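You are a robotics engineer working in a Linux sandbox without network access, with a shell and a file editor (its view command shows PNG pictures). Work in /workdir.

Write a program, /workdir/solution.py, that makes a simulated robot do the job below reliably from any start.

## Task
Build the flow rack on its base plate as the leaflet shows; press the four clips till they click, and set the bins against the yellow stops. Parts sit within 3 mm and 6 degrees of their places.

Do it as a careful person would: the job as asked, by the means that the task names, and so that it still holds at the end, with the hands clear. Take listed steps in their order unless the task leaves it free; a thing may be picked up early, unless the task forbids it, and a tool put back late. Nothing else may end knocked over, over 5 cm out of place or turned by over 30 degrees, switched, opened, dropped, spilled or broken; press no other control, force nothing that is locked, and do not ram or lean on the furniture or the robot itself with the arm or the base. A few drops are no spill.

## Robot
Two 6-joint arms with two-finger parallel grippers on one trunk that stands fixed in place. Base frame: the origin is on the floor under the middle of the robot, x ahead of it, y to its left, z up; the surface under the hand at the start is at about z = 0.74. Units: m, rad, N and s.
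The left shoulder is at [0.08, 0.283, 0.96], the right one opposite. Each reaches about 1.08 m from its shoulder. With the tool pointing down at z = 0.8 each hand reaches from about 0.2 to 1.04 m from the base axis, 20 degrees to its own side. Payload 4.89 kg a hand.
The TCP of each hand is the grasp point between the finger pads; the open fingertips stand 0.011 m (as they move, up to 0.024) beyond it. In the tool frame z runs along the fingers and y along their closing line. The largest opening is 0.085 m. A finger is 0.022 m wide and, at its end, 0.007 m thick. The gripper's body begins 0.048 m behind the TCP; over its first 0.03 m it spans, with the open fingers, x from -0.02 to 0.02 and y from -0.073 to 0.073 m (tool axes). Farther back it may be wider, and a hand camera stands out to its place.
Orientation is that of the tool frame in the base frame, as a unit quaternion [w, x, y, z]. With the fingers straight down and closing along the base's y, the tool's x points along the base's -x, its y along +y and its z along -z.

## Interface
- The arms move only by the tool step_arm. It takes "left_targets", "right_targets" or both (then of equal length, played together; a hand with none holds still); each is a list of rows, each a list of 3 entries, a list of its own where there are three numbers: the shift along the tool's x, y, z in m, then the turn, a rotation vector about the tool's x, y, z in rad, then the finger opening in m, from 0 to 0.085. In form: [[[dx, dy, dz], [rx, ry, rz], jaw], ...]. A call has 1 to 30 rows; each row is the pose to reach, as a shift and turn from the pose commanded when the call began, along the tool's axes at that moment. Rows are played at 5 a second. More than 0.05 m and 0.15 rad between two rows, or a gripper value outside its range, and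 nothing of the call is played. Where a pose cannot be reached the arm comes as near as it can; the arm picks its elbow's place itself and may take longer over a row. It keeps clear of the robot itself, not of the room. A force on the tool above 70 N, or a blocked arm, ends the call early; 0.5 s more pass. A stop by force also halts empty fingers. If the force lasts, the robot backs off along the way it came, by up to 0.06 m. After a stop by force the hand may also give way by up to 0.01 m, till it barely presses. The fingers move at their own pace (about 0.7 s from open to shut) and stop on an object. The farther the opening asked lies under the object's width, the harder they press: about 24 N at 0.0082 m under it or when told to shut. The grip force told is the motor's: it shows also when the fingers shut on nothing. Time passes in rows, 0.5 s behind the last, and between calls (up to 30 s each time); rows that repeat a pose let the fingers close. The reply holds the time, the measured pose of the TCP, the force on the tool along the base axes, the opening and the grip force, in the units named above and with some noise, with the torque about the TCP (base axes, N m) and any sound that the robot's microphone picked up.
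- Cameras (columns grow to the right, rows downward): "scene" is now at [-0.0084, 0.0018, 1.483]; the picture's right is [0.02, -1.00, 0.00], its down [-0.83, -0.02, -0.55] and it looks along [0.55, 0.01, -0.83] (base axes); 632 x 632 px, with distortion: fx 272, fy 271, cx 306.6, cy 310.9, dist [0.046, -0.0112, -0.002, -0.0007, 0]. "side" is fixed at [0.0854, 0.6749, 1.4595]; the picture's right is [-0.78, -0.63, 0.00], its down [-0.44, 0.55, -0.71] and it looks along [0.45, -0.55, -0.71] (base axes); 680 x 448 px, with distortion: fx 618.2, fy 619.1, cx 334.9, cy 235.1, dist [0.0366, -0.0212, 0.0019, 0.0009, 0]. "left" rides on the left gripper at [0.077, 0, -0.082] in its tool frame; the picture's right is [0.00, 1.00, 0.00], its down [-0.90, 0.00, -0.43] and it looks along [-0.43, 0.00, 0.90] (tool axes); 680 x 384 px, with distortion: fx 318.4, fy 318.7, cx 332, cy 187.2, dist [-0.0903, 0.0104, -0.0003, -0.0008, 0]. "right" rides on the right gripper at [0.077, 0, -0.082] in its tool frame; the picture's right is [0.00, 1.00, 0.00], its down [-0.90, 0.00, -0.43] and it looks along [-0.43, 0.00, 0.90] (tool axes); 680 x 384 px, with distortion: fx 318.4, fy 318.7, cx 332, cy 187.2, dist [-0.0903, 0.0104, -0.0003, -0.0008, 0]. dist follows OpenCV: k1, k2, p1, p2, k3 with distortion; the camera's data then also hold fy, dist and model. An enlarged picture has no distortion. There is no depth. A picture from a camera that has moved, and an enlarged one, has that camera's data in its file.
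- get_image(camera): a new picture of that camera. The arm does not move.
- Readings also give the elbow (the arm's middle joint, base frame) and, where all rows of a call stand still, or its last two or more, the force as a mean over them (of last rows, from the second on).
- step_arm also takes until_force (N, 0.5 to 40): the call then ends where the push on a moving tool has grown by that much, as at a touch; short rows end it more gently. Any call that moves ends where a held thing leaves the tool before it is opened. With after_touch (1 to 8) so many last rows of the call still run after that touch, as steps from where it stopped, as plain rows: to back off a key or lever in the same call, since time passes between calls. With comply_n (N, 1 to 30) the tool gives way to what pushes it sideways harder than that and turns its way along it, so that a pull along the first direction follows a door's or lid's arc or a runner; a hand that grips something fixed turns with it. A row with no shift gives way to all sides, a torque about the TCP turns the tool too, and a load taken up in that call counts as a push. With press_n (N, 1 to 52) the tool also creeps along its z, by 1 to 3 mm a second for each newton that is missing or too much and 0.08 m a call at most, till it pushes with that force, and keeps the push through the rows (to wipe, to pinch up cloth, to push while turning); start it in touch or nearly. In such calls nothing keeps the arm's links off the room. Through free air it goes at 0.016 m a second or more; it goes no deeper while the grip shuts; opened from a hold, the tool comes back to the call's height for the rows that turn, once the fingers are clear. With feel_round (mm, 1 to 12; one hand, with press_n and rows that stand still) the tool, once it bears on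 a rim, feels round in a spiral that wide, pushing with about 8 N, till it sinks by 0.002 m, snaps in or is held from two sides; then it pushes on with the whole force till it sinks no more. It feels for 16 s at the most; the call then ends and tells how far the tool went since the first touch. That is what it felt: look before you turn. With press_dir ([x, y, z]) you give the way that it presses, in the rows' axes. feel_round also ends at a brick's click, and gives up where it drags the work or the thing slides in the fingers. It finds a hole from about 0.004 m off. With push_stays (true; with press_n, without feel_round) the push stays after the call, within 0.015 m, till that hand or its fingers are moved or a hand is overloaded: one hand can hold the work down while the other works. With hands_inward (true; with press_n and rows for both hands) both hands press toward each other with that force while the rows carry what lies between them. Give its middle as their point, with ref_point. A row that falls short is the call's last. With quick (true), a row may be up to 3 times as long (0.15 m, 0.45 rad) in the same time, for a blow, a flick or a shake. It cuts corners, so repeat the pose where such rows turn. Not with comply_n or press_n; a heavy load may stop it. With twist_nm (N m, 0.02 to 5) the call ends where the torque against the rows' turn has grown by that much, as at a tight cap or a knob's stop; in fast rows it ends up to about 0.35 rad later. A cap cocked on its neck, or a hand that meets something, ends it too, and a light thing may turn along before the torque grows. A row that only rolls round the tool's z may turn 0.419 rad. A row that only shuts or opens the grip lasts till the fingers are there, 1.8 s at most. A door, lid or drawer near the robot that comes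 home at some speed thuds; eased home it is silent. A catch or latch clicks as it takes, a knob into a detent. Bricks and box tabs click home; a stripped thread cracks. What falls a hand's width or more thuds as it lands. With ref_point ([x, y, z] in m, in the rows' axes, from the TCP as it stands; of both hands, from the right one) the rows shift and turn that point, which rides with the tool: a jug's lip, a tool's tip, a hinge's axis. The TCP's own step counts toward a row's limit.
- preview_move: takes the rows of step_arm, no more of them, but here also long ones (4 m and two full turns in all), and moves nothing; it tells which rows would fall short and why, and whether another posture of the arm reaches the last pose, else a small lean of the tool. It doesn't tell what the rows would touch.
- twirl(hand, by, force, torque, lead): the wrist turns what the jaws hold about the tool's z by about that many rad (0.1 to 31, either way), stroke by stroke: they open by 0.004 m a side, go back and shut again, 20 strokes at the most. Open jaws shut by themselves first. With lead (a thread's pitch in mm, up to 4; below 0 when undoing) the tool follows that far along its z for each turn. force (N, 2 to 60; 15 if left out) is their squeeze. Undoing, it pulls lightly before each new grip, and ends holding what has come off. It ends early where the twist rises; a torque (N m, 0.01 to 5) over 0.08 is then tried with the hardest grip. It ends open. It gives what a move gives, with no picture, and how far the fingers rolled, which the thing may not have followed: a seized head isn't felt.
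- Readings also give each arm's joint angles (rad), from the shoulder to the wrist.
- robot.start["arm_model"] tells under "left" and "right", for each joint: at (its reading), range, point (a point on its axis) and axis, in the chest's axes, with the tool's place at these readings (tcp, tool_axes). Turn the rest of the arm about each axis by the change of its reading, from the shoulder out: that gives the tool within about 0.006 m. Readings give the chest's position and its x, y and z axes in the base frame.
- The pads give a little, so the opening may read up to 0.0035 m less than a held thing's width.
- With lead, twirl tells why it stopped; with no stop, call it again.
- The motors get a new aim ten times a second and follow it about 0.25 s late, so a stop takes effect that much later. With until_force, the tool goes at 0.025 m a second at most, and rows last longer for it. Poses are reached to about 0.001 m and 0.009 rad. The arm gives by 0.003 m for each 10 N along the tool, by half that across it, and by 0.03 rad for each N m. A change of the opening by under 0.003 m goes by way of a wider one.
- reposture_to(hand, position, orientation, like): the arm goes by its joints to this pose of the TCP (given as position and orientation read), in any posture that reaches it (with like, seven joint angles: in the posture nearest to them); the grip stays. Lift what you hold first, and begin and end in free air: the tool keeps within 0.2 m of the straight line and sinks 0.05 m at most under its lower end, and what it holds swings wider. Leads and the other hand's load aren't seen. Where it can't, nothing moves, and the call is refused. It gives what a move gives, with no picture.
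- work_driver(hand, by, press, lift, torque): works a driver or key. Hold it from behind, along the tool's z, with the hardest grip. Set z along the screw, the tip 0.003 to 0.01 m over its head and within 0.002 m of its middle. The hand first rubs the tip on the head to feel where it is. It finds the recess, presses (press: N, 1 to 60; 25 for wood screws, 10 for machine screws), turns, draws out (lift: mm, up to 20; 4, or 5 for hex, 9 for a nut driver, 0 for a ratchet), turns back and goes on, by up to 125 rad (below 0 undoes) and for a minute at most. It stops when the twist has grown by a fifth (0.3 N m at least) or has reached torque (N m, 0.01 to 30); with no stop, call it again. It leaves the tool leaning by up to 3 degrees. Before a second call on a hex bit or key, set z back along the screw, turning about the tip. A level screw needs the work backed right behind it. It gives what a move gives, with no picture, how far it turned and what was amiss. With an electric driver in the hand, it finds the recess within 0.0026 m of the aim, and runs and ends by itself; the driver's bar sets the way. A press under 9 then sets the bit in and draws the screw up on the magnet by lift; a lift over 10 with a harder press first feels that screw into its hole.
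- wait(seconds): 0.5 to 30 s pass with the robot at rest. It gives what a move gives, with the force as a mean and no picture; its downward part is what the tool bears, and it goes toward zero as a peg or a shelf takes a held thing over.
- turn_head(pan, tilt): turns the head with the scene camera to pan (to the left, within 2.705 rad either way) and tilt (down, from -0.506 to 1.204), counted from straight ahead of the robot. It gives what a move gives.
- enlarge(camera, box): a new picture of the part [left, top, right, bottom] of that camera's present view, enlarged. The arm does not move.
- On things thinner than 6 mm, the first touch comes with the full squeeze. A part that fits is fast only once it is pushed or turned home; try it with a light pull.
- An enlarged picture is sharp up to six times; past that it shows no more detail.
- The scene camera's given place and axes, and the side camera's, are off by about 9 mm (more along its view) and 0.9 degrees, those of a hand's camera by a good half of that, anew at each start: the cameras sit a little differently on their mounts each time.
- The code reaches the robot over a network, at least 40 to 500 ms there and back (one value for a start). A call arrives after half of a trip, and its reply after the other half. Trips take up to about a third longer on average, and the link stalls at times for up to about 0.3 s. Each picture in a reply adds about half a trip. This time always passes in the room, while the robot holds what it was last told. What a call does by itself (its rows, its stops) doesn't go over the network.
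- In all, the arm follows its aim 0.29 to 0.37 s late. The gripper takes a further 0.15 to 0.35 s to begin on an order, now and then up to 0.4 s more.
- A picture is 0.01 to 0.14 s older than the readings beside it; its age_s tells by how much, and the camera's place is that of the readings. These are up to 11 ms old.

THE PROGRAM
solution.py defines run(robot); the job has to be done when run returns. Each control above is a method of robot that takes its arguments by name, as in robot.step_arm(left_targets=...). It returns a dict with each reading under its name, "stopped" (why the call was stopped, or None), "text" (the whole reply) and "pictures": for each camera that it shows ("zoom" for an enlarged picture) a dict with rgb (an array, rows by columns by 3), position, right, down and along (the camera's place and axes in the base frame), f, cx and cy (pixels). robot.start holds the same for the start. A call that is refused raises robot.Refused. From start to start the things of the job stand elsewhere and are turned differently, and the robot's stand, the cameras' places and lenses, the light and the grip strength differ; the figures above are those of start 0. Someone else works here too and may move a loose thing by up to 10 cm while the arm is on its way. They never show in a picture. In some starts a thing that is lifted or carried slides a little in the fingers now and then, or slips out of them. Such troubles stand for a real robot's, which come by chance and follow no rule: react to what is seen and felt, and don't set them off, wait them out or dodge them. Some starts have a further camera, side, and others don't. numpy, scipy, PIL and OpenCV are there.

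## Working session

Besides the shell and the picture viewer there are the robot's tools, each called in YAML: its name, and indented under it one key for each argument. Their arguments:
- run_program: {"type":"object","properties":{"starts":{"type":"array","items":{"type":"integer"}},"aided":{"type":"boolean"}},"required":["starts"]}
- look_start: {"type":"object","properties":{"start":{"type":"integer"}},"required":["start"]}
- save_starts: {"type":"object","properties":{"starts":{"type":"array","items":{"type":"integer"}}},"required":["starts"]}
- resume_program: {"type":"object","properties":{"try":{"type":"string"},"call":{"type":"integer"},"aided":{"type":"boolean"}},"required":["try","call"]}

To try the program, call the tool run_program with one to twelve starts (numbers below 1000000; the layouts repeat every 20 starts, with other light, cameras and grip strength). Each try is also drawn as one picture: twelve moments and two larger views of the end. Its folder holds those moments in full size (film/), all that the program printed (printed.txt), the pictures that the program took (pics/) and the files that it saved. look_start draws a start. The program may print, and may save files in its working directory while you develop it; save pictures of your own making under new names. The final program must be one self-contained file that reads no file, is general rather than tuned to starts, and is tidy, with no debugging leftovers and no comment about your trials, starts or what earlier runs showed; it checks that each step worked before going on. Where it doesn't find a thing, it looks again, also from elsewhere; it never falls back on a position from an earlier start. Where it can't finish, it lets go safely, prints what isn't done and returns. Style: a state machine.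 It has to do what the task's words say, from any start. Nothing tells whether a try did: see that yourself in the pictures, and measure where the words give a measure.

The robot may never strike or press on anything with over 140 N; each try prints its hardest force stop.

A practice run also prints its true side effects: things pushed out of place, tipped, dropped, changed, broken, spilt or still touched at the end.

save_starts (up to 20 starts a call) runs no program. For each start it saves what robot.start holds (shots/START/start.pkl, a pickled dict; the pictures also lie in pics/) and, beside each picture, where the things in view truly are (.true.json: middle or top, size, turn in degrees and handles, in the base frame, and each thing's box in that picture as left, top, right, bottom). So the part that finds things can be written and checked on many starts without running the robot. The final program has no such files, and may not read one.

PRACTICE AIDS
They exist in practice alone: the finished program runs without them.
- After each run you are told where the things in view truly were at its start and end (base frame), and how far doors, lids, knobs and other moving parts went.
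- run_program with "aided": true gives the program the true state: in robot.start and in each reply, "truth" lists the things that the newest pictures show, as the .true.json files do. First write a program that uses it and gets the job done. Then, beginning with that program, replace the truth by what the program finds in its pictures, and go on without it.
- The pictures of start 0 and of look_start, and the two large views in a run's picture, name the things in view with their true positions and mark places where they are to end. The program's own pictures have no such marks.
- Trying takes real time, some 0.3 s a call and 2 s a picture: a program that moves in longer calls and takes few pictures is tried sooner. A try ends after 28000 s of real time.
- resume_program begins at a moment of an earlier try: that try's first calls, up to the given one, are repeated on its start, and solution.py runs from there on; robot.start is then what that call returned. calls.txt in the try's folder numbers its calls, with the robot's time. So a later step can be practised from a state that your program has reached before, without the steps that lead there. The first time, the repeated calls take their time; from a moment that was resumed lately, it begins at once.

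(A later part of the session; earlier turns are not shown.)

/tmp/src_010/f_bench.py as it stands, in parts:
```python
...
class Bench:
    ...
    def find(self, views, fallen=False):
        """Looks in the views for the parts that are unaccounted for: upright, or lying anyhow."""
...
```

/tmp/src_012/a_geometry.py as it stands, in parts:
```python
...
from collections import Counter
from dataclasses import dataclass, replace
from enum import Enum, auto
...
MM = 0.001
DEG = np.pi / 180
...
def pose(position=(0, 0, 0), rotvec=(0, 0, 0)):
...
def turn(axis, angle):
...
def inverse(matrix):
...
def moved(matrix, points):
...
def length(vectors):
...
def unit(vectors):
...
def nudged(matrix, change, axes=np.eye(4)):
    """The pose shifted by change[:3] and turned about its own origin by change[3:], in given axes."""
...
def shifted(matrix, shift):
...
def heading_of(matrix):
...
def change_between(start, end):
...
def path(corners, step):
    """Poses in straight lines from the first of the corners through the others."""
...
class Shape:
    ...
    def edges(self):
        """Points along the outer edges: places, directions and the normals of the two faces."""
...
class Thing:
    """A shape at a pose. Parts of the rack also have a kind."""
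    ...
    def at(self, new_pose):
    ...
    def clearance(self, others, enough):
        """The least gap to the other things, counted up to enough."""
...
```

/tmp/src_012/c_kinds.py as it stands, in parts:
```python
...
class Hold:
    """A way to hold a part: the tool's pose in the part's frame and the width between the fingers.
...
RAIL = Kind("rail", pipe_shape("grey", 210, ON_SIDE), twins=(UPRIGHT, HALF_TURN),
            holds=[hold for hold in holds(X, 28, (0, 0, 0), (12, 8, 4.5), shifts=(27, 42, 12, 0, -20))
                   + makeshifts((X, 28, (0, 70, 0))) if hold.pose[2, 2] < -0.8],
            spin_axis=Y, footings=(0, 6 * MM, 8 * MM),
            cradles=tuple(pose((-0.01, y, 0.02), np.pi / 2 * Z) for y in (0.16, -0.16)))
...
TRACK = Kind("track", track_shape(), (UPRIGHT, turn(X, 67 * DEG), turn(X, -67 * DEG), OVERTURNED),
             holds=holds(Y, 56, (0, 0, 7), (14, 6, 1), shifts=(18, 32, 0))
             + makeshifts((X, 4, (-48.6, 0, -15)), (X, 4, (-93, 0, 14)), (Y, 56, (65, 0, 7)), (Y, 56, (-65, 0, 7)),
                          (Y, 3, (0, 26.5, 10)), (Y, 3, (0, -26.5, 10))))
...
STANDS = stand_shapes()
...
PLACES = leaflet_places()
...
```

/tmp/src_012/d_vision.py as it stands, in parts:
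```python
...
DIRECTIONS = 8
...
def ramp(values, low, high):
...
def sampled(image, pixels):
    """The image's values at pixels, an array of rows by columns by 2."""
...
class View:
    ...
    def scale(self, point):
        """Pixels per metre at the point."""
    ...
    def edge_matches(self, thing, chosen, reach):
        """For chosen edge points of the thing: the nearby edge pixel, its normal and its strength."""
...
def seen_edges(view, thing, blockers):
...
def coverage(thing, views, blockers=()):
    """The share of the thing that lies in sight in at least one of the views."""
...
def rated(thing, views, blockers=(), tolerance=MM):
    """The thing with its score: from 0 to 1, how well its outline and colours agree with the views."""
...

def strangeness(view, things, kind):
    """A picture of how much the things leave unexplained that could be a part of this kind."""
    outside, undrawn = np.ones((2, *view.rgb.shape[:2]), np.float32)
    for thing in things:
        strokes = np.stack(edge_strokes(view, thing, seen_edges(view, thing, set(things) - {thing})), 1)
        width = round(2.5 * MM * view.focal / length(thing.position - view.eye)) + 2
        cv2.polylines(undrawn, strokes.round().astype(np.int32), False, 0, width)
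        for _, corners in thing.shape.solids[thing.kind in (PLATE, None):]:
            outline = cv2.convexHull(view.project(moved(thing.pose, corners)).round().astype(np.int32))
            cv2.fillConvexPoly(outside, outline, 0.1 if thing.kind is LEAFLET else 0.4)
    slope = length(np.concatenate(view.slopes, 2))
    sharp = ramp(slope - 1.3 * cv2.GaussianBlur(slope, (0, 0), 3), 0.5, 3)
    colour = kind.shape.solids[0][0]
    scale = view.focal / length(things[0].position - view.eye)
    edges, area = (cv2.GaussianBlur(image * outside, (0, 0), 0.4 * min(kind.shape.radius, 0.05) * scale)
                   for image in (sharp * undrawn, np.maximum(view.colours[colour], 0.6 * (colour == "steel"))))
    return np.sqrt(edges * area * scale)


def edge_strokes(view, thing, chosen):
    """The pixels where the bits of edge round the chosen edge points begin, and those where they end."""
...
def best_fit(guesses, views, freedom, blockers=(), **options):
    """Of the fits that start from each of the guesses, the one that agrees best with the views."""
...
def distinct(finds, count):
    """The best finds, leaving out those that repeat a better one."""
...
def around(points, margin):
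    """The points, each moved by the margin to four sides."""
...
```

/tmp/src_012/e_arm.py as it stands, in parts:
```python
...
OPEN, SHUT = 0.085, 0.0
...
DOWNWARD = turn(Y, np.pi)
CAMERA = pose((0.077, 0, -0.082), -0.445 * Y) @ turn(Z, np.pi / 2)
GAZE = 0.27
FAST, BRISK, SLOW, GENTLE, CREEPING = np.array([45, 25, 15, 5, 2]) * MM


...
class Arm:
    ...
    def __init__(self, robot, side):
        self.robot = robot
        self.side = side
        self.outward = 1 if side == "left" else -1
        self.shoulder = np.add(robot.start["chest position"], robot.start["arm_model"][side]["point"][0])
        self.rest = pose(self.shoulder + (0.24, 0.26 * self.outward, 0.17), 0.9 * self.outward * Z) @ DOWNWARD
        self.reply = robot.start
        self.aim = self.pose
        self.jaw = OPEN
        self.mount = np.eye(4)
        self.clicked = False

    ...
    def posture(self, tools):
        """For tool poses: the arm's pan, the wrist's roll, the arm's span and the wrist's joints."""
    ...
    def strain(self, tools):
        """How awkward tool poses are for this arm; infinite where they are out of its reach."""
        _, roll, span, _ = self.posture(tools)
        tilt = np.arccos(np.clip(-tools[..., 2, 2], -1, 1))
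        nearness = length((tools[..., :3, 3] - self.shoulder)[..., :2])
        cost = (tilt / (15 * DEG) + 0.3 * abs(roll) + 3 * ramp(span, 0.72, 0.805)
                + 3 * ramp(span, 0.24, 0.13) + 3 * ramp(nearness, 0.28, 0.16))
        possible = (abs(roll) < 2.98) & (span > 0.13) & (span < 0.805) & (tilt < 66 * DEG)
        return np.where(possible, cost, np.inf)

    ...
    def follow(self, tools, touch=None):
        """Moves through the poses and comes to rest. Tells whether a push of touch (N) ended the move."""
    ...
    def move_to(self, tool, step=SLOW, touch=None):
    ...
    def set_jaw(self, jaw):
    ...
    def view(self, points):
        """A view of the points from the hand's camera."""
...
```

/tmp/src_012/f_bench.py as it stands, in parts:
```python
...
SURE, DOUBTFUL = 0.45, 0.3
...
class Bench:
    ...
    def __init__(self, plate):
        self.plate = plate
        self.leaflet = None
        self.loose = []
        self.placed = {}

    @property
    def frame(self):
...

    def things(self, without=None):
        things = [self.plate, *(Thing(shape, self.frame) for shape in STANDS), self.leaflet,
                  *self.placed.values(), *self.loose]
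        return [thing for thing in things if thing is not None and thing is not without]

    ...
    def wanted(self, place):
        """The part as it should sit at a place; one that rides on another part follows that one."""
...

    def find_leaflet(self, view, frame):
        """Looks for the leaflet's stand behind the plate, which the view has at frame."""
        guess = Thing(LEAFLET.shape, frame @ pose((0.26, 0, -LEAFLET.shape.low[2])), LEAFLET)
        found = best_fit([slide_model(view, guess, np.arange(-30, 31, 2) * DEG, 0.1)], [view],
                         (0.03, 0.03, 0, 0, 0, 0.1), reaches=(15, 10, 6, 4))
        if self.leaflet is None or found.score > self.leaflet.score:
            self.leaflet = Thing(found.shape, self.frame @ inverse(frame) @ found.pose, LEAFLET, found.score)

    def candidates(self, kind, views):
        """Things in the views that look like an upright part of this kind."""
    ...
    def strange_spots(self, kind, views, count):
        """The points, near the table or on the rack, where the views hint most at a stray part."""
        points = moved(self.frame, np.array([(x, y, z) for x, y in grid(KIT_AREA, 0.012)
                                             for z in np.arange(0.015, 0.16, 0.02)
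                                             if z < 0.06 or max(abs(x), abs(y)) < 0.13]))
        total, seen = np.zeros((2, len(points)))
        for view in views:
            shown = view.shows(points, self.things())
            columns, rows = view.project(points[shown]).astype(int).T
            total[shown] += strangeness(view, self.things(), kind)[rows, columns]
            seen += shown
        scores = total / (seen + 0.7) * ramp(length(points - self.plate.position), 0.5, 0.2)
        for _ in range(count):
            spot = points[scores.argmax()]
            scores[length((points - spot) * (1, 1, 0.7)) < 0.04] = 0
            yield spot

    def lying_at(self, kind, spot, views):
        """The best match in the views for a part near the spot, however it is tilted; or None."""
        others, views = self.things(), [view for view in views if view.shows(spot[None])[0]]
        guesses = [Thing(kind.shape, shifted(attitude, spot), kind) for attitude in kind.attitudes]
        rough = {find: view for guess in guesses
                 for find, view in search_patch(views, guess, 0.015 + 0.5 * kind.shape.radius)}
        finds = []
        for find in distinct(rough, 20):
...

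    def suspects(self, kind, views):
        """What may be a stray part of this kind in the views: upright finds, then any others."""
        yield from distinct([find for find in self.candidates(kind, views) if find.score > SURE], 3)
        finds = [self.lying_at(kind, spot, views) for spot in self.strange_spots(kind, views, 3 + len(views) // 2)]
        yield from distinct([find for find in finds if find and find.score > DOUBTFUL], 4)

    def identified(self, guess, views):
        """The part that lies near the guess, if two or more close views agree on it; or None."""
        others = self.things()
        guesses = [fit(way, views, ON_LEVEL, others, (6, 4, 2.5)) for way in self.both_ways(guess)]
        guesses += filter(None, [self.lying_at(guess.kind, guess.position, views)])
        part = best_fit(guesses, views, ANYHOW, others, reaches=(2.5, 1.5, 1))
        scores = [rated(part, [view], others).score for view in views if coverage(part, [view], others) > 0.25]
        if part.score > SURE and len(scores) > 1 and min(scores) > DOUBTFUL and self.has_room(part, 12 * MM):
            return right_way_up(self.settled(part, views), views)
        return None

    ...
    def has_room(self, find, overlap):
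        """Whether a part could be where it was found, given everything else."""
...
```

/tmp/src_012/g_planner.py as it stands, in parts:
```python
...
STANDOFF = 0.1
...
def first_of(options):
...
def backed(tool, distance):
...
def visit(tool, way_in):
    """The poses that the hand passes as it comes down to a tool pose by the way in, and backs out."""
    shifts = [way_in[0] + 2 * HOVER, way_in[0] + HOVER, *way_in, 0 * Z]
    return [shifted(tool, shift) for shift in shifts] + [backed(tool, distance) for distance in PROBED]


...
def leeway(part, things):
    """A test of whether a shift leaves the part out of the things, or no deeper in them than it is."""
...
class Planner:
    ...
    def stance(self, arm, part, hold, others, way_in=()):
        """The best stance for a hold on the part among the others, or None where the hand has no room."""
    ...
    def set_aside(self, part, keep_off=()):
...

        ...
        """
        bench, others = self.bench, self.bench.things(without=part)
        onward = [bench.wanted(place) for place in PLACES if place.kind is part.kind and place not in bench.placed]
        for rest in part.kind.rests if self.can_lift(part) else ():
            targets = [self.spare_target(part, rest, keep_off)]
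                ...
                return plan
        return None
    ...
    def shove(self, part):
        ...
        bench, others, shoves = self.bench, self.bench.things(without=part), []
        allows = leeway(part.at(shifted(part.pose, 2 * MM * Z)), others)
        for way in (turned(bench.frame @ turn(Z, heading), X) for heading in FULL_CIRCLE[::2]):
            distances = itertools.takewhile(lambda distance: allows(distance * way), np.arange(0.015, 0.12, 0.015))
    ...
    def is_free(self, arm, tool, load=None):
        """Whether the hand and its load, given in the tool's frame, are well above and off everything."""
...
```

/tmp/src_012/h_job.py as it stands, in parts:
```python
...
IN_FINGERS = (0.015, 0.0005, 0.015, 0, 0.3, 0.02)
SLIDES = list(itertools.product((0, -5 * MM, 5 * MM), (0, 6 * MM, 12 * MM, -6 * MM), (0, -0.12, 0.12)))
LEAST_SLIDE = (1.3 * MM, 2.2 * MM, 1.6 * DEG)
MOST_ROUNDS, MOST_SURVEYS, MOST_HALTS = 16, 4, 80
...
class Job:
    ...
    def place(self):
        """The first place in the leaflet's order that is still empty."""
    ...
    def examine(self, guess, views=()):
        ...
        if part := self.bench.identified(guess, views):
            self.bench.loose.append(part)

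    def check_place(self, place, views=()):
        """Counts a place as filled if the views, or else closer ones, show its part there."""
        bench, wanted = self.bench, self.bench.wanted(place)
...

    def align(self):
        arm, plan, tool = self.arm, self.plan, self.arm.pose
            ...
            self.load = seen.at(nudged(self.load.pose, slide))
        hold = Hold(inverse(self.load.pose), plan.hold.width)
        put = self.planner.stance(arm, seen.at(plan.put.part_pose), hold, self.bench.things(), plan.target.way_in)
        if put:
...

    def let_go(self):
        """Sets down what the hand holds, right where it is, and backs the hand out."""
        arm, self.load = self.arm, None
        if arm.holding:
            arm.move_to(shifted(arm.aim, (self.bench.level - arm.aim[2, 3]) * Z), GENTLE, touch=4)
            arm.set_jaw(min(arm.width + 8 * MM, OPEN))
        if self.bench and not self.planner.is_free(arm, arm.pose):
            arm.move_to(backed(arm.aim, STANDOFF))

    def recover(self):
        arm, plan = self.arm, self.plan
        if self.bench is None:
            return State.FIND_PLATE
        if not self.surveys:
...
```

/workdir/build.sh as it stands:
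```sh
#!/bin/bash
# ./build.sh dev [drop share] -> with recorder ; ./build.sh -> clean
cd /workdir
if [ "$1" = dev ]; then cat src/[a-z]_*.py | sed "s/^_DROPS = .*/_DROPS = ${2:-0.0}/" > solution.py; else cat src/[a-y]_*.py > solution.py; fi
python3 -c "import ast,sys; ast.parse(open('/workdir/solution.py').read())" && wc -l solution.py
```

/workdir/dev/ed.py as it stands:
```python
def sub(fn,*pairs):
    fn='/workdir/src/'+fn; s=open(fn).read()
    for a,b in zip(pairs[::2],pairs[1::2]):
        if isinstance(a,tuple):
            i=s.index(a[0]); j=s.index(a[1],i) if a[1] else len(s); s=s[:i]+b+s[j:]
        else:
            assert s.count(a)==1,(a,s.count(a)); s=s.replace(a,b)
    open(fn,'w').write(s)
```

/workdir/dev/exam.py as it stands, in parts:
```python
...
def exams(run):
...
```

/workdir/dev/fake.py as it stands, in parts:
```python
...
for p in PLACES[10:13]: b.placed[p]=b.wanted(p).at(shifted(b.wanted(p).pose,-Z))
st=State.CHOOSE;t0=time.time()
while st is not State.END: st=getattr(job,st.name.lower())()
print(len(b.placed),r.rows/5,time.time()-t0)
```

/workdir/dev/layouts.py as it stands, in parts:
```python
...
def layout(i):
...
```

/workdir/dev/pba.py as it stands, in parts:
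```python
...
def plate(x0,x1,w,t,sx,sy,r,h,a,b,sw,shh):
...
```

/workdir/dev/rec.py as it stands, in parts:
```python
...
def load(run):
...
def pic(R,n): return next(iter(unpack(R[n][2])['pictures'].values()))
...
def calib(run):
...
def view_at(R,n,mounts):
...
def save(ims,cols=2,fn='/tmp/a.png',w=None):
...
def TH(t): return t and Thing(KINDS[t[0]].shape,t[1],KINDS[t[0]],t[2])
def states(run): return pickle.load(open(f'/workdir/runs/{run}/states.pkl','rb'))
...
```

View /tmp/a.png

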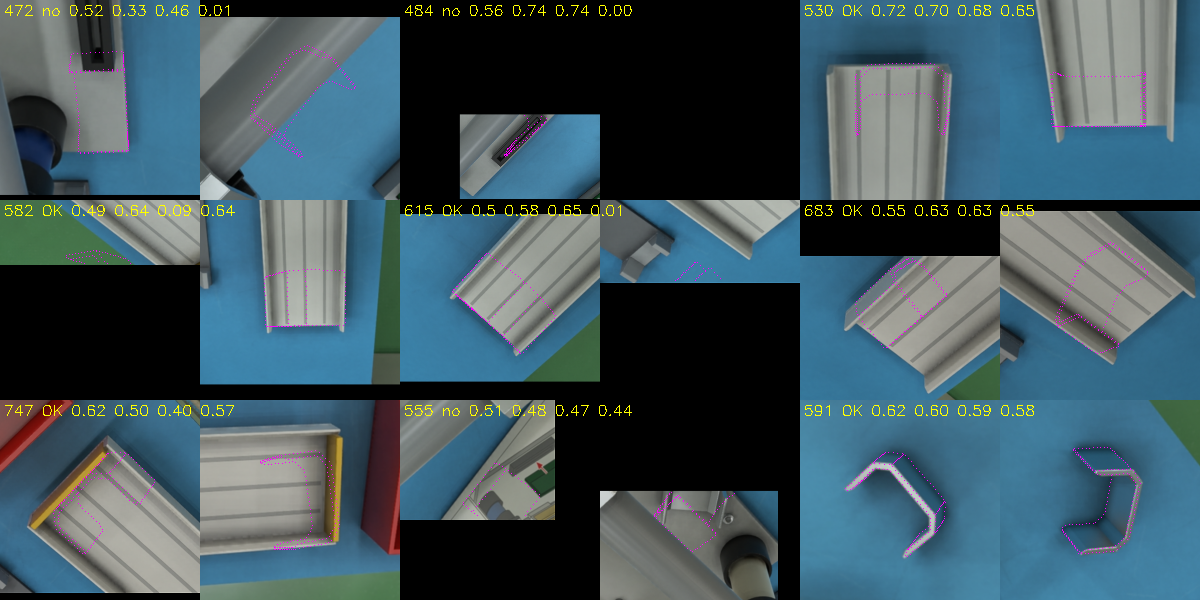

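```bash
cd /workdir/dev; ./lg.sh 012_start18 753 900 150 | grep -v "recover $\|approach\|align i\|verify" | head -20; python3 - <<'EOF'
from ed import sub
sub('d_vision.py',
("    outside, undrawn = np.ones((2, *view", "        for _, corners in thing.shape.solids"),
'''    outside = np.ones(view.rgb.shape[:2], np.float32)
    for thing in things:
''',
"(sharp * undrawn, np","(sharp * undrawn(view, things), np",
'''def strangeness(''','''def undrawn(view, things):
    """A picture that is 0 along the edges that the things account for, and 1 elsewhere."""
    picture = np.ones(view.rgb.shape[:2], np.float32)
    for thing in things:
        strokes = np.stack(edge_strokes(view, thing, seen_edges(view, thing, set(things) - {thing})), 1)
        width = round(2.5 * MM * view.focal / length(thing.position - view.eye)) + 2
        cv2.polylines(picture, strokes.round().astype(np.int32), False, 0, width)
    return picture


def own_evidence(thing, view, others):
    """From 0 to 1, how well the thing's edges show in their weakest direction, apart from the others' edges."""
    seen, pixels = seen_edges(view, thing, others), max(MM * view.scale(thing.position), 2)
    if len(seen) < 10:
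        return 0.0
    targets, normals, strength = view.edge_matches(thing, seen, pixels)
    angles = np.arctan2(normals[:, 1], normals[:, 0]) - np.arange(DIRECTIONS)[:, None] * np.pi / DIRECTIONS
    weights = np.cos(angles) ** 8 * sampled(undrawn(view, others), targets[None]) / len(seen)
    return np.min((weights @ np.minimum(1.6 * strength, 1) + 0.008) / (weights.sum(1) + 0.02))


def strangeness(''')
EOF
cat > t_tmp.py <<'EOF'
from exam import *
for run in sys.argv[1:]:
    S=states(run)
    for n,kind,ok,s,p,V,B in exams(run):
        if ok!='OK' or n>1000: continue
        B=B(); c=[t for t in B.loose if length(t.position-p)<.001]
        if not c: continue
        t=c[0]; o=B.things(without=t); print(run[9:],n,kind.name.split()[0],s,*[round(float(own_evidence(t,v,o)),2) for v in V()],end=' | ')
EOF
export OMP_NUM_THREADS=1; python3 t_tmp.py 012_start18 012_start17 012_start0 > /tmp/f1.txt & python3 t_tmp.py 012_start16 012_start19 012_start1 > /tmp/f2.txt; wait; cat /tmp/f1.txt /tmp/f2.txt; python3 lastview.py 3 012_start18,0.431,-0.205,0.845,500
```

```text
#753 1641+0 choose clip (front left) left clip at [285.6,-170.6,752.3] -> [285.8,-129.9,752.3] h0.0 w43 tilt 0/0 gap 6.0/6.0
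#765 1671+5 seat off [0.2,1.5,0.0] [-0.3,0.0,0.2] F[0.1,1.1,0.7] click False
#769 examine clip s0.00 OK s0.66 [285.8,-129.3,752.3] up [-0.0,-1.0,-0.0]
#767 1676+14 release >CHOOSE 
#776 1690+19 choose clip (front left) >SHOVE right clip at [414.9,-31.7,763.9] -> [452.5,-96.7,763.9]
#791 1709+24 shove >SEARCH 
#806 examine clip s0.83 OK s0.91 [421.3,-202.6,843.8] up [0.47,0.01,0.88]
#798 1733+35 search >CHOOSE lack [] 
#812 1768+12 choose clip (front left) left clip at [421.3,-202.6,843.8] -> clip (front left) h0.0 w43 tilt 28/0 gap 6.0/6.0
#826 1801+0 align >!!Halted: the part has slid too far in the fingers inhand SLID [3.2,0.1,-3.2] [-0.0,1.9,0.1] s0.69
#827 1801+2 recover >CARRY 
#831 1806+4 seat off [2.2,0.3,4.8] [-0.1,-0.0,-0.2] F[-1.1,1.0,0.3] click False
#835 examine clip s0.00 OK s0.83 [422.5,-202.8,842.7] up [-0.43,0.01,0.9]
#833 1810+15 release >CHOOSE 
#842 1825+0 choose clip (front left) left clip at [422.5,-202.8,842.7] -> clip (front left) h0.0 w43 tilt 25/0 gap 6.0/6.0
#853 1847+6 seat off [1.0,-0.6,-1.2] [-0.0,-0.2,0.1] F[-0.2,0.3,1.8] click True
#857 1857+0 choose clip (front right) left clip at [285.8,-129.3,752.3] -> [245.8,-50.0,752.3] h0.0 w43 tilt 0/0 gap 6.0/6.0
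#868 1878+4 seat off [0.0,-0.3,0.3] [0.2,-0.0,-0.2] F[0.0,-0.9,1.1] click False
#872 examine clip s0.00 OK s0.70 [245.8,-50.5,752.3] up [-0.0,1.0,-0.0]
#870 1882+16 release >CHOOSE 
18 114 blue 0.84 0.59 0.74 | 18 300 clip 0.81 0.7 0.72 | 18 353 clip 0.81 0.81 0.71 | 18 376 clip 0.82 0.74 0.69 | 18 414 clip 0.8 0.77 0.8 | 18 530 clip 0.72 0.19 0.23 | 18 561 clip 0.79 0.71 0.78 | 18 582 clip 0.49 0.06 0.04 | 18 615 clip 0.5 0.03 0.04 | 18 647 clip 0.85 0.67 0.86 | 18 683 clip 0.55 0.04 0.05 | 18 715 clip 0.69 0.49 0.64 | 18 747 clip 0.62 0.09 0.05 | 18 769 clip 0.66 0.81 0.53 | 18 806 clip 0.91 0.68 0.91 | 18 835 clip 0.83 0.79 0.62 | 18 872 clip 0.7 0.7 0.75 | 17 156 saddle 0.8 0.66 0.68 | 17 215 saddle 0.72 0.74 0.64 | 17 253 saddle 0.84 0.79 0.79 | 17 400 rail 0.71 0.7 0.75 | 17 421 clip 0.5 0.28 0.29 | 17 485 clip 0.8 0.6 0.79 | 17 497 clip 0.74 0.62 0.76 | 17 591 clip 0.62 0.56 0.69 | 0 132 rail 0.89 0.83 0.85 | 0 163 saddle 0.81 0.77 0.78 | 0 197 saddle 0.75 0.64 0.57 | 0 243 saddle 0.87 0.8 0.7 | 0 250 sign 0.85 0.83 0.4 | 0 304 saddle 0.78 0.7 0.54 | 0 436 clip 0.76 0.78 0.45 | 0 479 clip 0.71 0.75 0.69 | 0 594 sign 0.87 0.83 0.72 | 0 623 sign 0.87 0.82 0.73 | 0 649 sign 0.87 0.84 0.59 | 16 79 cream 0.88 0.83 0.77 | 16 143 blue 0.89 0.71 0.84 | 16 191 blue 0.9 0.79 0.67 | 16 245 saddle 0.8 0.81 0.67 | 16 344 saddle 0.8 0.68 0.72 | 16 374 saddle 0.81 0.76 0.72 | 16 396 saddle 0.85 0.76 0.67 | 16 518 clip 0.7 0.71 0.76 | 16 540 clip 0.8 0.6 0.82 | 16 578 clip 0.69 0.76 0.66 | 16 605 clip 0.69 0.61 0.74 | 16 716 sign 0.83 0.67 0.84 | 16 739 sign 0.78 0.64 0.85 | 19 94 cream 0.86 0.81 0.75 | 19 157 blue 0.91 0.77 0.81 | 19 310 clip 0.82 0.85 0.68 | 19 361 clip 0.75 0.76 0.79 | 19 417 clip 0.8 0.74 0.86 | 19 441 clip 0.73 0.63 0.76 | 19 518 yellow 0.81 0.84 0.79 | 19 563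 red 0.86 0.88 0.85 | 19 589 red 0.79 0.83 0.85 | 19 639 sign 0.92 0.86 0.84 | 1 188 saddle 0.74 0.65 0.63 | 1 282 rail 0.88 0.73 0.64 | 1 301 saddle 0.81 0.0 0.0 | 1 311 saddle 0.8 0.65 0.84 | 1 350 rail 0.81 0.79 0.49 | 1 467 clip 0.79 0.71 0.76 | 1 576 red 0.82 0.82 0.85 | 1 590 track 0.72 0.61 0.74 | 1 623 red 0.82 0.89 0.83 | 1 670 sign 0.89 0.81 0.83 | 1 698 sign 0.9 0.83 0.8 | 
```

View /tmp/a.png

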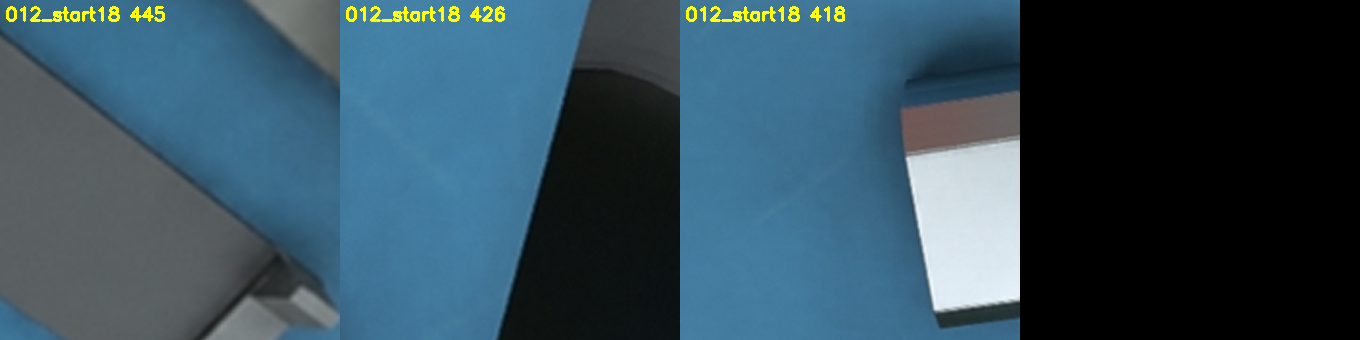

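```bash
cd /workdir; for f in runs/0{09,10,12}*/log.txt; do awk -v f=$(echo $f | sed 's/runs.//; s/_start/_/; s/.log.txt//') '/ choose /{c=$6" "$(NF-5)" "$(NF-4)" "$(NF-2)} /SLID/{sub(/.*inhand SLID/,""); s=$0; n=1; printf "\n%s %s%s",f,c,s; next} n&&/ seat /{sub(/.*off/,""); sub(/F.*/,""); printf " seat%s",$0; n=0} /recover/{n=0}' $f; done | sed 's/, /,/g; s/\[[-0-9.]*,[-0-9.]*,[-0-9.]*\] $//' | cut -c1-120 | head -60
```

```text
009_0 post h0.0 w28 0/0 [0.8,0.1,11.5] [0.0,0.6,0.8] s0.80 seat [-0.3,-0.2,1.4] 
009_0 (back h0.0 w43 0/0 [-0.1,0.5,4.2] [-0.0,-0.3,-0.1] s0.81 seat [0.6,-0.6,0.1] 
009_0 (back h1.5 w43 15/15 [1.4,0.3,-1.4] [0.1,1.2,-0.9] s0.73 seat [-0.9,-1.3,39.5] 
009_0 (back h1.5 w43 15/15 [1.3,0.7,-2.3] [-0.0,1.4,-1.0] s0.75 seat [-0.6,0.4,39.5] 
009_0 (back h1.5 w43 15/15 [-1.0,0.7,1.9] [-0.0,2.9,-0.6] s0.66 seat [-0.4,1.1,1.8] 
009_0 (back h1.5 w43 15/15 [1.2,0.5,-2.3] [0.0,1.6,-0.9] s0.72 seat [-0.1,0.4,1.6] 
009_0 (back h1.5 w43 15/15 [1.7,0.7,-1.6] [0.1,1.1,-1.0] s0.77 seat [-0.5,0.1,40.1] 
009_0 (back h1.5 w43 15/15 [1.6,0.8,-1.6] [0.0,1.0,-0.8] s0.75 seat [-1.2,0.5,38.9] 
009_0 (back h1.5 w43 15/15 [0.9,0.7,-2.3] [0.0,0.2,-0.4] s0.79 seat [0.2,-0.3,40.3] 
009_0 (back h1.5 w43 15/15 [2.0,0.9,-2.5] [0.1,2.9,-1.0] s0.68 seat [0.2,-1.3,3.2] 
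009_10 (back h0.0 w43 0/0 [-1.4,-0.3,-0.0] [0.0,-0.7,-0.2] s0.81 seat [0.2,-1.0,-0.8] 
009_10 bin h0.0 w48 0/11 [2.8,0.2,0.5] [0.0,-0.0,0.1] s0.89 seat [-0.5,0.6,0.3] 
009_2 (back h0.0 w43 0/0 [-0.7,0.1,2.3] [0.0,0.7,0.2] s0.83 seat [0.1,-1.6,-0.6] 
009_4 (right) h0.0 w56 15/4 [1.8,0.1,0.0] [-0.0,-0.7,-0.1] s0.79 seat [0.1,-0.0,0.6] 
009_7 (back h0.0 w43 0/0 [0.4,0.3,5.8] [-0.0,0.1,0.1] s0.77 seat [0.2,-0.1,0.6] 
009_7 (back h0.0 w43 0/0 [0.3,0.2,5.1] [0.0,1.6,0.3] s0.79 seat [-0.1,-0.4,0.4] 
009_9 (front h0.0 w43 0/0 [1.3,-0.5,-1.6] [-0.0,1.0,0.2] s0.71 seat [-0.2,1.6,1.4] 
010_13 (back h0.0 w43 0/0 [0.8,0.8,-3.2] [-0.0,-11.2,0.4] s0.66 seat [1.0,-0.2,0.7] 
010_5 post h0.0 w28 0/0 [-0.2,0.8,14.3] [0.0,-0.5,0.1] s0.80 seat [0.4,0.5,1.2] 
010_5 (front h0.0 w56 0/0 [0.4,-0.9,4.4] [0.0,0.1,0.2] s0.57 seat [-0.9,0.2,-4.2] 
010_5 bin h0.0 w48 0/11 [-1.0,0.5,5.0] [-0.0,0.2,-0.1] s0.93 seat [-0.1,0.0,-0.6] 
010_5 (front h3.0 w70 30/60 [-1.5,0.7,1.0] [0.0,0.3,0.1] s0.91 seat [-0.3,-0.2,-0.0] 
012_0 (back h0.0 w28 0/0 [0.2,0.1,-2.7] [-0.0,-0.2,0.2] s0.81 seat [0.7,-0.3,2.7] 
012_0 (back) h0.0 w28 0/0 [-0.2,0.1,2.8] [0.0,3.8,0.1] s0.75 seat [0.3,-0.5,0.7] 
012_0 (front h3.0 w43 30/30 [-2.7,0.0,2.6] [0.0,-0.8,0.3] s0.81 seat [0.0,0.1,-1.4] 
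012_0 (front h4.0 w70 45/45 [-0.5,0.0,2.5] [-0.0,-1.6,0.1] s0.85 seat [-0.2,0.5,0.4] 
012_1 post h0.0 w28 0/0 [1.4,-0.0,-1.7] [-0.0,-0.1,0.1] s0.78 seat [0.9,0.2,1.6] 
012_1 (front h0.0 w28 11/15 [0.3,0.4,-3.0] [0.0,-1.2,-0.2] s0.84 seat [0.5,-1.1,4.6] 
012_1 (front h3.0 w43 45/45 [-0.0,-0.3,-3.8] [-0.0,-9.3,0.6] s0.69
012_1 (front h3.0 w43 45/45 [-0.6,0.1,3.8] [-0.0,8.0,1.0] s0.76 seat [1.7,-0.4,7.4] 
012_16 post h1.5 w28 30/60 [1.7,0.5,-1.4] [0.0,0.3,-0.0] s0.79 seat [0.1,0.2,1.9] 
012_16 (front h1.5 w43 60/30 [3.3,-0.5,-3.5] [0.0,0.1,-0.5] s0.66
012_16 (front h1.5 w43 60/30 [-4.1,0.3,3.9] [0.0,-0.8,0.2] s0.75 seat [-0.4,-0.8,-0.4] 
012_16 (front h4.0 w70 45/45 [-0.3,0.2,1.2] [-0.0,-2.1,-0.1] s0.83 seat [1.0,-0.2,-0.0] 
012_17 (front h3.0 w43 30/60 [1.6,0.1,-3.3] [-0.0,-4.5,-0.5] s0.70
012_17 (front h3.0 w43 30/60 [-1.7,0.1,4.2] [0.0,5.1,-0.4] s0.80 seat [-0.0,-0.8,-0.6] 
012_18 post h0.0 w28 15/15 [1.4,0.1,-1.3] [-0.0,-0.4,-0.2] s0.82 seat [0.0,-0.1,1.6] 
012_18 (front) h0.0 w28 0/0 [-0.0,0.1,2.1] [-0.0,3.3,0.1] s0.86 seat [-0.2,0.4,1.0] 
012_18 (front h0.0 w43 0/0 [-1.5,-0.1,2.0] [0.0,0.7,0.1] s0.90 seat [0.2,1.5,0.0] 
012_18 (front h0.0 w43 28/0 [3.2,0.1,-3.2] [-0.0,1.9,0.1] s0.69
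012_18 (front h0.0 w43 28/0 [-3.0,-0.3,2.9] [0.0,-2.3,0.1] s0.48 seat [2.2,0.3,4.8] 
012_19 (front h4.0 w70 45/45 [0.2,0.5,1.2] [-0.0,-2.8,0.4] s0.88 seat [0.5,-0.3,0.4] 
```

```bash
cd /workdir/dev; cat > talign.py <<'EOF'
from rec import *
for run in sys.argv[1:]:
    try: S=states(run)
    except Exception: continue
    R=None
    for nm,a,b in S:
        if nm=='align' and b['load'] and not np.allclose(a['load'][1],b['load'][1]):
            if R is None: R=load(run); F,M=calib(run)
            v=view_at(R,a['n']+1,M); T=v.tool; L=TH(a['load']); e=L.at(T@L.pose)
            seen=best_fit([e.at(T@pose((x,0,z),an*Y)@L.pose) for x,z,an in SLIDES],[v],IN_FINGERS,reaches=(3,2,1.2,.7),axes=T)
            st=best_fit([e],[v],IN_FINGERS,reaches=(1.2,.7),axes=T)
            f=lambda t:(change_between(L.pose,inverse(T)@t.pose)[::2]*(1e3,1e3,57.3)).round(1).tolist()
            print(run[1:3]+run[9:],L.kind.name[:5],f(seen),f'{seen.score:.2f}',f(st),f'{st.score:.2f}',flush=True)
EOF
export OMP_NUM_THREADS=1; python3 talign.py 009_start{10,2,4,7,9} 010_start{13,5} > /tmp/f1.txt & python3 talign.py 012_start{0,1,16,17,18,19} > /tmp/f2.txt; wait; cat /tmp/f1.txt /tmp/f2.txt | sed 's/, /,/g'
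```

```text
0910 clip [-1.3,-0.0,-0.7] 0.81 [-1.3,-0.0,-1.0] 0.81
0910 yello [2.9,0.6,0.0] 0.89 [1.1,-0.3,1.4] 0.48
092 clip [-0.6,2.3,0.8] 0.83 [-0.5,0.7,-1.5] 0.65
094 track [1.9,-0.8,-1.2] 0.73 [0.1,0.2,-0.2] 0.83
097 saddl [0.3,5.8,0.1] 0.77 [1.0,2.6,-0.2] 0.48
097 saddl [0.3,5.0,1.6] 0.79 [0.5,2.5,0.3] 0.56
099 clip [0.8,-1.1,0.4] 0.71 [0.3,-0.6,0.3] 0.70
1013 saddl [0.5,-2.9,-12.1] 0.66 [0.5,-1.8,-8.6] 0.55
105 blue  [-0.3,14.2,-0.6] 0.80 [0.9,-0.3,-0.1] 0.35
105 track [0.3,4.3,0.0] 0.57 [0.0,-0.3,0.6] 0.70
105 yello [-1.1,4.9,0.2] 0.93 [0.4,0.1,-0.1] 0.46
105 sign [-1.6,0.9,0.3] 0.91 [-1.6,0.9,0.3] 0.91
120 rail [0.3,-2.6,-0.1] 0.81 [0.2,-2.2,-0.1] 0.82
120 rail [-0.2,2.8,3.9] 0.75 [-0.0,1.4,2.6] 0.74
120 clip [-2.6,2.5,-0.3] 0.80 [-1.3,1.1,0.3] 0.74
120 sign [-0.4,2.5,-1.6] 0.86 [-0.4,0.7,6.5] 0.81
121 blue  [1.3,-1.7,-0.2] 0.79 [1.1,-1.5,-0.3] 0.80
121 rail [0.3,-3.0,-1.2] 0.85 [-0.2,0.3,0.5] 0.81
121 clip [-0.1,-3.8,-9.1] 0.70 [-0.8,0.2,0.9] 0.86
121 clip [-0.7,3.8,8.4] 0.78 [-0.0,0.2,-0.1] 0.62
1216 blue  [1.7,-1.4,0.3] 0.79 [1.7,-1.4,0.3] 0.79
1216 clip [3.2,-3.3,-0.0] 0.67 [-0.5,0.4,-0.6] 0.71
1216 clip [-4.1,3.9,-0.9] 0.75 [-2.6,2.5,-0.2] 0.66
1216 sign [-0.3,1.2,-2.0] 0.84 [-0.3,1.2,-1.6] 0.83
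1217 clip [1.7,-3.2,-4.5] 0.71 [-0.0,0.7,-0.5] 0.79
1217 clip [-1.6,4.3,5.1] 0.80 [-0.1,0.7,1.7] 0.69
1218 cream [1.2,-1.2,-0.4] 0.83 [1.0,-1.0,-0.2] 0.83
1218 rail [-0.1,1.9,3.2] 0.85 [-0.1,2.0,3.2] 0.85
1218 clip [-1.6,2.0,0.7] 0.90 [-1.6,2.0,0.7] 0.90
1218 clip [3.2,-3.2,1.7] 0.70 [-0.6,-0.0,-0.8] 0.75
1218 clip [-3.2,2.9,-2.5] 0.48 [0.0,0.1,-0.0] 0.31
1219 sign [0.3,1.2,-2.9] 0.88 [0.2,1.1,-1.5] 0.89
```

```bash
cd /workdir/dev; python3 - <<'EOF'
from ed import sub
sub('a_geometry.py',"from dataclasses","from contextlib import suppress\nfrom dataclasses")
sub('e_arm.py',
"        self.rest = pose(self.shoulder + (0.24, 0.26 * self.outward, 0.17), 0.9 * self.outward * Z) @ DOWNWARD\n",
"        self.rest = pose(self.shoulder, REST_BEARING * self.outward * Z) @ pose((0.35, 0, 0.17)) @ DOWNWARD\n",
"GAZE = 0.27\n","GAZE = 0.27\nREST_BEARING = 2.2  # So far round that a resting arm's shoulder leaves room for the other hand.\n",
"        _, roll, span, _ = self.posture(tools)\n","        _, roll, span, (wrist, _, _) = self.posture(tools)\n",
'''        cost = (tilt / (15 * DEG) + 0.3 * abs(roll) + 3 * ramp(span, 0.72, 0.805)
                + 3 * ramp(span, 0.24, 0.13) + 3 * ramp(nearness, 0.28, 0.16))
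''','''        crossing = length((wrist - self.shoulder * (1, -1, 1))[..., :2])
        cost = (tilt / (15 * DEG) + 0.3 * abs(roll) + 3 * ramp(span, 0.72, 0.805) + 3 * ramp(span, 0.24, 0.13)
                + 3 * ramp(nearness, 0.28, 0.16) + 5 * ramp(crossing, 0.4, 0.22))
''')
sub('f_bench.py',
"        self.placed = {}\n","        self.placed = {}\n        self.searched = []\n",
('''        scores = total / (seen + 0.7)''',"    def lying_at"),
'''        scores = total / (seen + 0.7) * ramp(length(points - self.plate.position), 0.5, 0.2)
        for spot in self.searched:
            scores[length(points - spot) < 0.03] *= 0.6
        for _ in range(count):
            spot = points[scores.argmax()]
            scores[length((points - spot) * (1, 1, 0.7)) < 0.04] = 0
            self.searched.append(spot)
            yield spot

''',
("    def suspects(self","    def identified"),
'''    def suspects(self, kind, views):
        """What may be a stray part of this kind in the views: upright finds, then any others."""
        def likely(finds, least):
            return distinct([find for find in finds if find and find.score > least
                             and any(own_evidence(find, view, self.things()) > DOUBTFUL for view in views)], 3)

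        yield from likely(self.candidates(kind, views), SURE)
        spots = [*self.strange_spots(kind, views, 4 + len(views) // 2), *(part.position for part in self.gaps(kind))]
        yield from likely([self.lying_at(kind, spot, views) for spot in spots], DOUBTFUL)

''',
'''        scores = [rated(part, [view], others).score for view in views if coverage(part, [view], others) > 0.25]
        if part.score > SURE and len(scores) > 1 and min(scores) > DOUBTFUL and self.has_room(part, 12 * MM):
''','''        shown = [own_evidence(part, view, others) for view in views if rated(part, [view], others).score > DOUBTFUL]
        if len(shown) > 1 and min(part.score, np.mean(shown)) > SURE and self.has_room(part, 12 * MM):
''',
'''    def find_leaflet''','''    def gaps(self, kind):
        """The parts of this kind as they should sit at the places that are still empty."""
        return [self.wanted(place) for place in PLACES if place.kind is kind and place not in self.placed]

    def find_leaflet''',
'''    def things(self, without=None):
        things = [self.plate, *(Thing(shape, self.frame) for shape in STANDS), self.leaflet,
                  *self.placed.values(), *self.loose]
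''','''    def fixtures(self):
        return [self.plate, *(Thing(shape, self.frame) for shape in STANDS)]

    def things(self, without=None):
        things = [*self.fixtures(), self.leaflet, *self.placed.values(), *self.loose]
''')
sub('g_planner.py',
"*way_in, 0 * Z]\n","*way_in, -5 * MM * Z]\n",
'''        bench, others = self.bench, self.bench.things(without=part)
        onward = [bench.wanted(place) for place in PLACES if place.kind is part.kind and place not in bench.placed]
''','''        onward, others = self.bench.gaps(part.kind), self.bench.things(without=part)
''',
'''        allows = leeway(part.at(shifted(part.pose, 2 * MM * Z)), others)
''','''        if part.clearance(bench.fixtures(), 0) < -3 * MM:
            return None
        allows = leeway(part.at(shifted(part.pose, 2 * MM * Z)), others)
''')
sub('h_job.py',
"LEAST_SLIDE = (1.3 * MM, 2.2 * MM, 1.6 * DEG)","LEAST_SLIDE = (1.4 * MM, 4 * MM, 1.6 * DEG)  # Across the line of sight, along it, and as a turn.",
'''            self.bench.loose.append(part)

    def check_place''','''            self.bench.loose.append(part)
            self.bench.searched.clear()

    def check_place''',
("    def align(self","        hold = Hold(inverse"),
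'''    def follow_slide(self):
        """Looks at the load and takes note if it has slid in the fingers."""
        tool = self.arm.pose
        expected = self.load.at(tool @ self.load.pose)
        view = self.arm.view(around(expected.corners, 0.012))
        guesses = [expected.at(tool @ pose((x, 0, z), angle * Y) @ self.load.pose) for x, z, angle in SLIDES]
        near = best_fit([expected], [view], IN_FINGERS, reaches=(1.2, 0.7), axes=tool)
        far = best_fit(guesses, [view], IN_FINGERS, reaches=(3, 2, 1.2, 0.7), axes=tool)
        seen = far if far.score > 1.1 * near.score else near
        slide = change_between(self.load.pose, inverse(tool) @ seen.pose) * (1, 0, 1, 0, 1, 0)
        ray = unit(self.load.position - CAMERA[:3, 3])
        sizes = length(np.cross(slide[:3], ray)), abs(slide[:3] @ ray), abs(slide[4])
        if seen.score > DOUBTFUL and np.greater(sizes, LEAST_SLIDE).any():
            self.load = seen.at(nudged(self.load.pose, slide))

    def align(self):
        arm, plan = self.arm, self.plan
        self.follow_slide()
''',
"stance(arm, seen.at(plan.put.part_pose), hold,","stance(arm, self.load.at(plan.put.part_pose), hold,",
("    def let_go(self","    def recover"),
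'''    def let_go(self):
        """Sets down what the hand holds, right where it is, and backs the hand out."""
        arm, self.load = self.arm, None
        if arm.holding:
            with suppress(Halted):
                arm.move_to(shifted(arm.aim, (self.bench.level - arm.aim[2, 3]) * Z), GENTLE, touch=4)
            arm.set_jaw(min(arm.width + 8 * MM, OPEN))
        if self.bench and not self.planner.is_free(arm, arm.pose):
            corners = [(backed(arm.aim, back), STANDOFF - back) for back in np.linspace(STANDOFF, 0, 5)]
            ways = [path([arm.aim, corner, shifted(corner, rise * Z)], SLOW) for corner, rise in corners]
            arm.follow(first_of(filter(arm.can_follow, ways)) or [arm.aim])

''')
EOF
export OMP_NUM_THREADS=1; python3 fake.py 5 & python3 fake.py 16; wait; python3 tid.py 012_start18 | head -8 & python3 tid.py 012_start17 > /tmp/f2.txt; wait; cat /tmp/f2.txt
```

```text
19 409.6 20.416674852371216
012_start18 kit 19 19 [0.82, 0.6] 18s
  103 blue post  1/0.85>0/0.85 up[-1. -0.  0.] 11s
  292 clip  -1/0.64>-1/0.74 up[-0.09 -0.01  1.  ] 5s
  342 clip  0/0.65>1/0.63 up[-0.  0. -1.] 22s
  434 clip  -1/0.76>-1/0.78 up[-0.48  0.02  0.88] 25s
  549 clip  134/0.83>134/0.74 up[0.49 0.01 0.87] 24s
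012_start17 kit 19 19 [0.73, 0.71] 17s
  145 saddle  1/0.74>1/0.74 up[ 0.2   0.98 -0.07] 28s
  389 rail  0/0.75>0/0.75 up[-0.  0.  1.] 6s
  474 clip  2/0.68>0/0.65 up[ 0.  0. -1.] 25s
  545 clip  -1/0.73>no -1/0.66>no 21sTraceback (most recent call last):
  File "/workdir/dev/fake.py", line 20, in <module>
    while st is not State.END: st=getattr(job,st.name.lower())()
                                  ~~~~~~~~~~~~~~~~~~~~~~~~~~~~^^
  File "/workdir/src/h_job.py", line 370, in release
    self.examine(plan.part.at(plan.put.part_pose))
    ~~~~~~~~~~~~^^^^^^^^^^^^^^^^^^^^^^^^^^^^^^^^^^
  File "/workdir/src/h_job.py", line 218, in examine
    if part := self.bench.identified(guess, views):
               ~~~~~~~~~~~~~~~~~~~~~^^^^^^^^^^^^^^
  File "/workdir/src/f_bench.py", line 189, in identified
    guesses = [fit(way, views, ON_LEVEL, others, (6, 4, 2.5)) for way in self.both_ways(guess)]
               ~~~^^^^^^^^^^^^^^^^^^^^^^^^^^^^^^^^^^^^^^^^^^^
  File "/workdir/src/d_vision.py", line 182, in fit
    chosen = seen_edges(view, now, blockers)
  File "/workdir/src/d_vision.py", line 161, in seen_edges
    return edges[view.shows(moved(thing.pose, thing.shape.edges[0][edges]), blockers)]
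                 ^^^^^^^^^^
AttributeError: type object 'V' has no attribute 'shows'
```

```bash
cd /workdir/dev; sed -i "s/^st=State.CHOOSE;t0/job.examine=lambda g,v=():(print(i,'aside',g.kind.name,'for',job.place),b.loose.append(g))\nst=State.CHOOSE;t0/" fake.py; export OMP_NUM_THREADS=1; seq 0 19 | xargs -P2 -n1 python3 fake.py 2>&1 | cut -c1-60 | tr '\n' '|'; cd ..; ./build.sh dev 0.25; rm -rf /tmp/src_015; cp -r src /tmp/src_015
```

```text
19 484.8 10.299207925796509|0 aside rail for saddle (back left)|0 aside clip for clip (front right)|19 460.2 13.847773790359497|2 aside rail for saddle (back right)|19 465.2 8.655238389968872|19 365.6 5.75799560546875|19 353.0 13.284441232681274|19 419.4 8.267874956130981|19 409.6 19.257322549819946|19 389.2 12.698278903961182|19 455.2 15.643839359283447|19 409.6 10.613956689834595|19 445.6 9.656667470932007|19 403.0 16.363831043243408|Traceback (most recent call last):|  File "/workdir/dev/fake.py", line 21, in <module>|    while st is not State.END: st=getattr(job,st.name.lower(|                                  ~~~~~~~~~~~~~~~~~~~~~~~~~~|  File "/workdir/src/h_job.py", line 407, in shove|    self.travel(outside)|    ~~~~~~~~~~~^^^^^^^^^|  File "/workdir/src/h_job.py", line 90, in travel|    arm.follow(route)|    ~~~~~~~~~~^^^^^^^|  File "/workdir/src/e_arm.py", line 148, in follow|    if any(self.step(leg, **options) for leg in np.array_spl|       ~~~^^^^^^^^^^^^^^^^^^^^^^^^^^^^^^^^^^^^^^^^^^^^^^^^^^|  File "/workdir/src/e_arm.py", line 148, in <genexpr>|    if any(self.step(leg, **options) for leg in np.array_spl|           ~~~~~~~~~^^^^^^^^^^^^^^^^|  File "/workdir/src/e_arm.py", line 136, in step|    self.reply = self.robot.step_arm(**self.rows(tools), **o|                 ~~~~~~~~~~~~~~~~~~~^^^^^^^^^^^^^^^^^^^^^^^^|  File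 "/workdir/dev/fake.py", line 13, in step_arm|    s.r[side+'_grip_width']=job.plan.hold.width if job.plan |                                                            |AttributeError: 'Shove' object has no attribute 'hold'|19 447.0 9.464921712875366|19 375.2 17.544649362564087|16 aside clip for clip (front right)|19 446.6 11.653128623962402|13 aside rail for rail (front)|19 483.2 51.58821749687195|19 368.4 12.769810914993286|19 405.0 7.915314674377441|19 415.8 7.509289741516113|2281 solution.py
```

```bash
cd /workdir/dev; cat tplan.py | cut -c1-200; export OMP_NUM_THREADS=1; python3 tplan.py 12 | cut -c1-600 & python3 tplan.py 13 > /tmp/f2.txt; wait; cat /tmp/f2.txt | cut -c1-600; grep -h "choose   rail\|choose.*rail at" ../runs/010_start1[23]/log.txt | sed 's/  */ /g' | cut -c1-170
```

```text
from layouts import *
import sys
class R: pass
for i in [int(a) for a in sys.argv[1:]] or range(20):
    r=R(); r.start=pickle.load(open(f'../shots/{i}/start.pkl','rb'))
    F,th=layout(i); b=Bench(Thing(PLATE.shape,F,PLATE)); b.loose=th
    b.leaflet=Thing(LEAFLET.shape,F@pose((.26,0,.134)),LEAFLET)
    arms=[Arm(r,s) for s in ('left','right')]; P=Planner(b,arms); busy=None; out=[]; t0=time.time()
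    for pl in PLACES:
        if not any(t.kind is pl.kind for t in b.loose): b.placed[pl]=b.wanted(pl); continue
        for k in range(4):
            p=P.next_plan(pl)
            if not p: out.append(f'NO {pl}'); break
            busy=p.arm; b.loose.remove(p.part); tl=lambda s:int(round(np.degrees(np.arccos(-s.tool[2,2].clip(-1,1)))))
            c=p.hold.cost+p.pick.cost+p.put.cost
            out.append(p.arm.side[0]+('' if p.target.place and p.hold.cost==0 and c<4 else f"[{'' if p.target.place else 'ASIDE '}{p.part.kind.name} h{p.hold.cost:.0f} {tl(p.pick)}/{tl(p.put)} g{(p.pi
            if p.target.place: b.placed[pl]=b.wanted(pl); break
            b.loose.append(p.part.at(p.put.part_pose))
    print(i,round(time.time()-t0),''.join(out),flush=True)
12 15 rrrr[blue post h0 15/15 g6/6]rrrr[saddle h0 30/30 g6/6]rr[rail h1 0/0 g6/6]rrr[track h0 0/11 g6/2]rrl[sign h0 30/30 g6/6]
13 48 lrrrlrrrlr[ASIDE rail h8 33/30 g6/6]rlrr[track h0 0/11 g6/2]rll[sign h0 30/30 g6/6]
```

```bash
cd /workdir/dev; cat topv.py | head -12 | cut -c1-200; cat > t_tmp.py <<'EOF'
from layouts import *
from topv import topv
for i in (12,13):
    F,th=layout(i)
    print(i,[(t.kind.name,(moved(inverse(F),t.position)*1e3).round().tolist(),round(np.degrees(heading_of(inverse(F)@t.pose)))) for t in th if t.kind in(RAIL,TRACK)])
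EOF
python3 t_tmp.py; sed -i "s/^while st is not State.END: /while st not in (State.END,State.SHOVE): /; s/^print(len(b.placed)/print(st.name,job.place,job.plan.part.kind.name,len(b.placed)/" fake.py; python3 fake.py 12; python3 -c "
import cv2,numpy as np
ims=[cv2.imread(f'../shots/{i}/pics/000_scene.png') for i in (13,)]
from rec import *
R=load('010_start13'); S=states('010_start13'); a,b=[(a['n'],b['n']) for nm,a,b in S if nm=='survey'][0]; ns=[n for n in range(a+1,b+1) if R[n][0]=='enlarge']; save([pic(R,n)['rgb'] for n in (ns[0],ns[-1])],2,w=560)"
```

```text
from lib import *
COL={LONG_POST:(240,230,180),SHORT_POST:(20,20,255),SADDLE:(0,0,0),RAIL:(120,120,120),CLIP:(255,0,255),TRACK:(255,255,255),RED_BIN:(255,0,0),YELLOW_BIN:(255,220,0),SIGN:(0,255,0),PLATE:(190,190,190),L
def topv(b,extra=(),k=700):
    im=np.full((int(.7*k),int(.8*k),3),(70,140,190),np.uint8); F=b.frame
    px=lambda p:np.c_[.4*k-p[:,1]*k,.33*k-p[:,0]*k].round().astype(np.int32)
    for t in sorted([*b.things(),*extra],key=lambda t:t.top if t.kind not in (PLATE,LEAFLET) else 0):
        for c,q in t.shape.solids: cv2.fillConvexPoly(im,cv2.convexHull(px(moved(inverse(F)@t.pose,q))),(0,0,0) if c=='black' and t.kind is PLATE else (255,200,0) if c=='yellow' else COL[t.kind])
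    return im
12 [('rail', [-10.0, 160.0, 20.0], 90), ('rail', [-15.0, -56.0, 22.0], 29), ('track', [78.0, 248.0, 19.0], -5), ('track', [-6.0, -257.0, 19.0], 28)]
13 [('rail', [-10.0, 159.0, 20.0], 90), ('rail', [43.0, -44.0, 22.0], 149), ('track', [16.0, 240.0, 19.0], -168), ('track', [25.0, -250.0, 19.0], 28)]
END None sign 19 403.0 16.243102550506592
```

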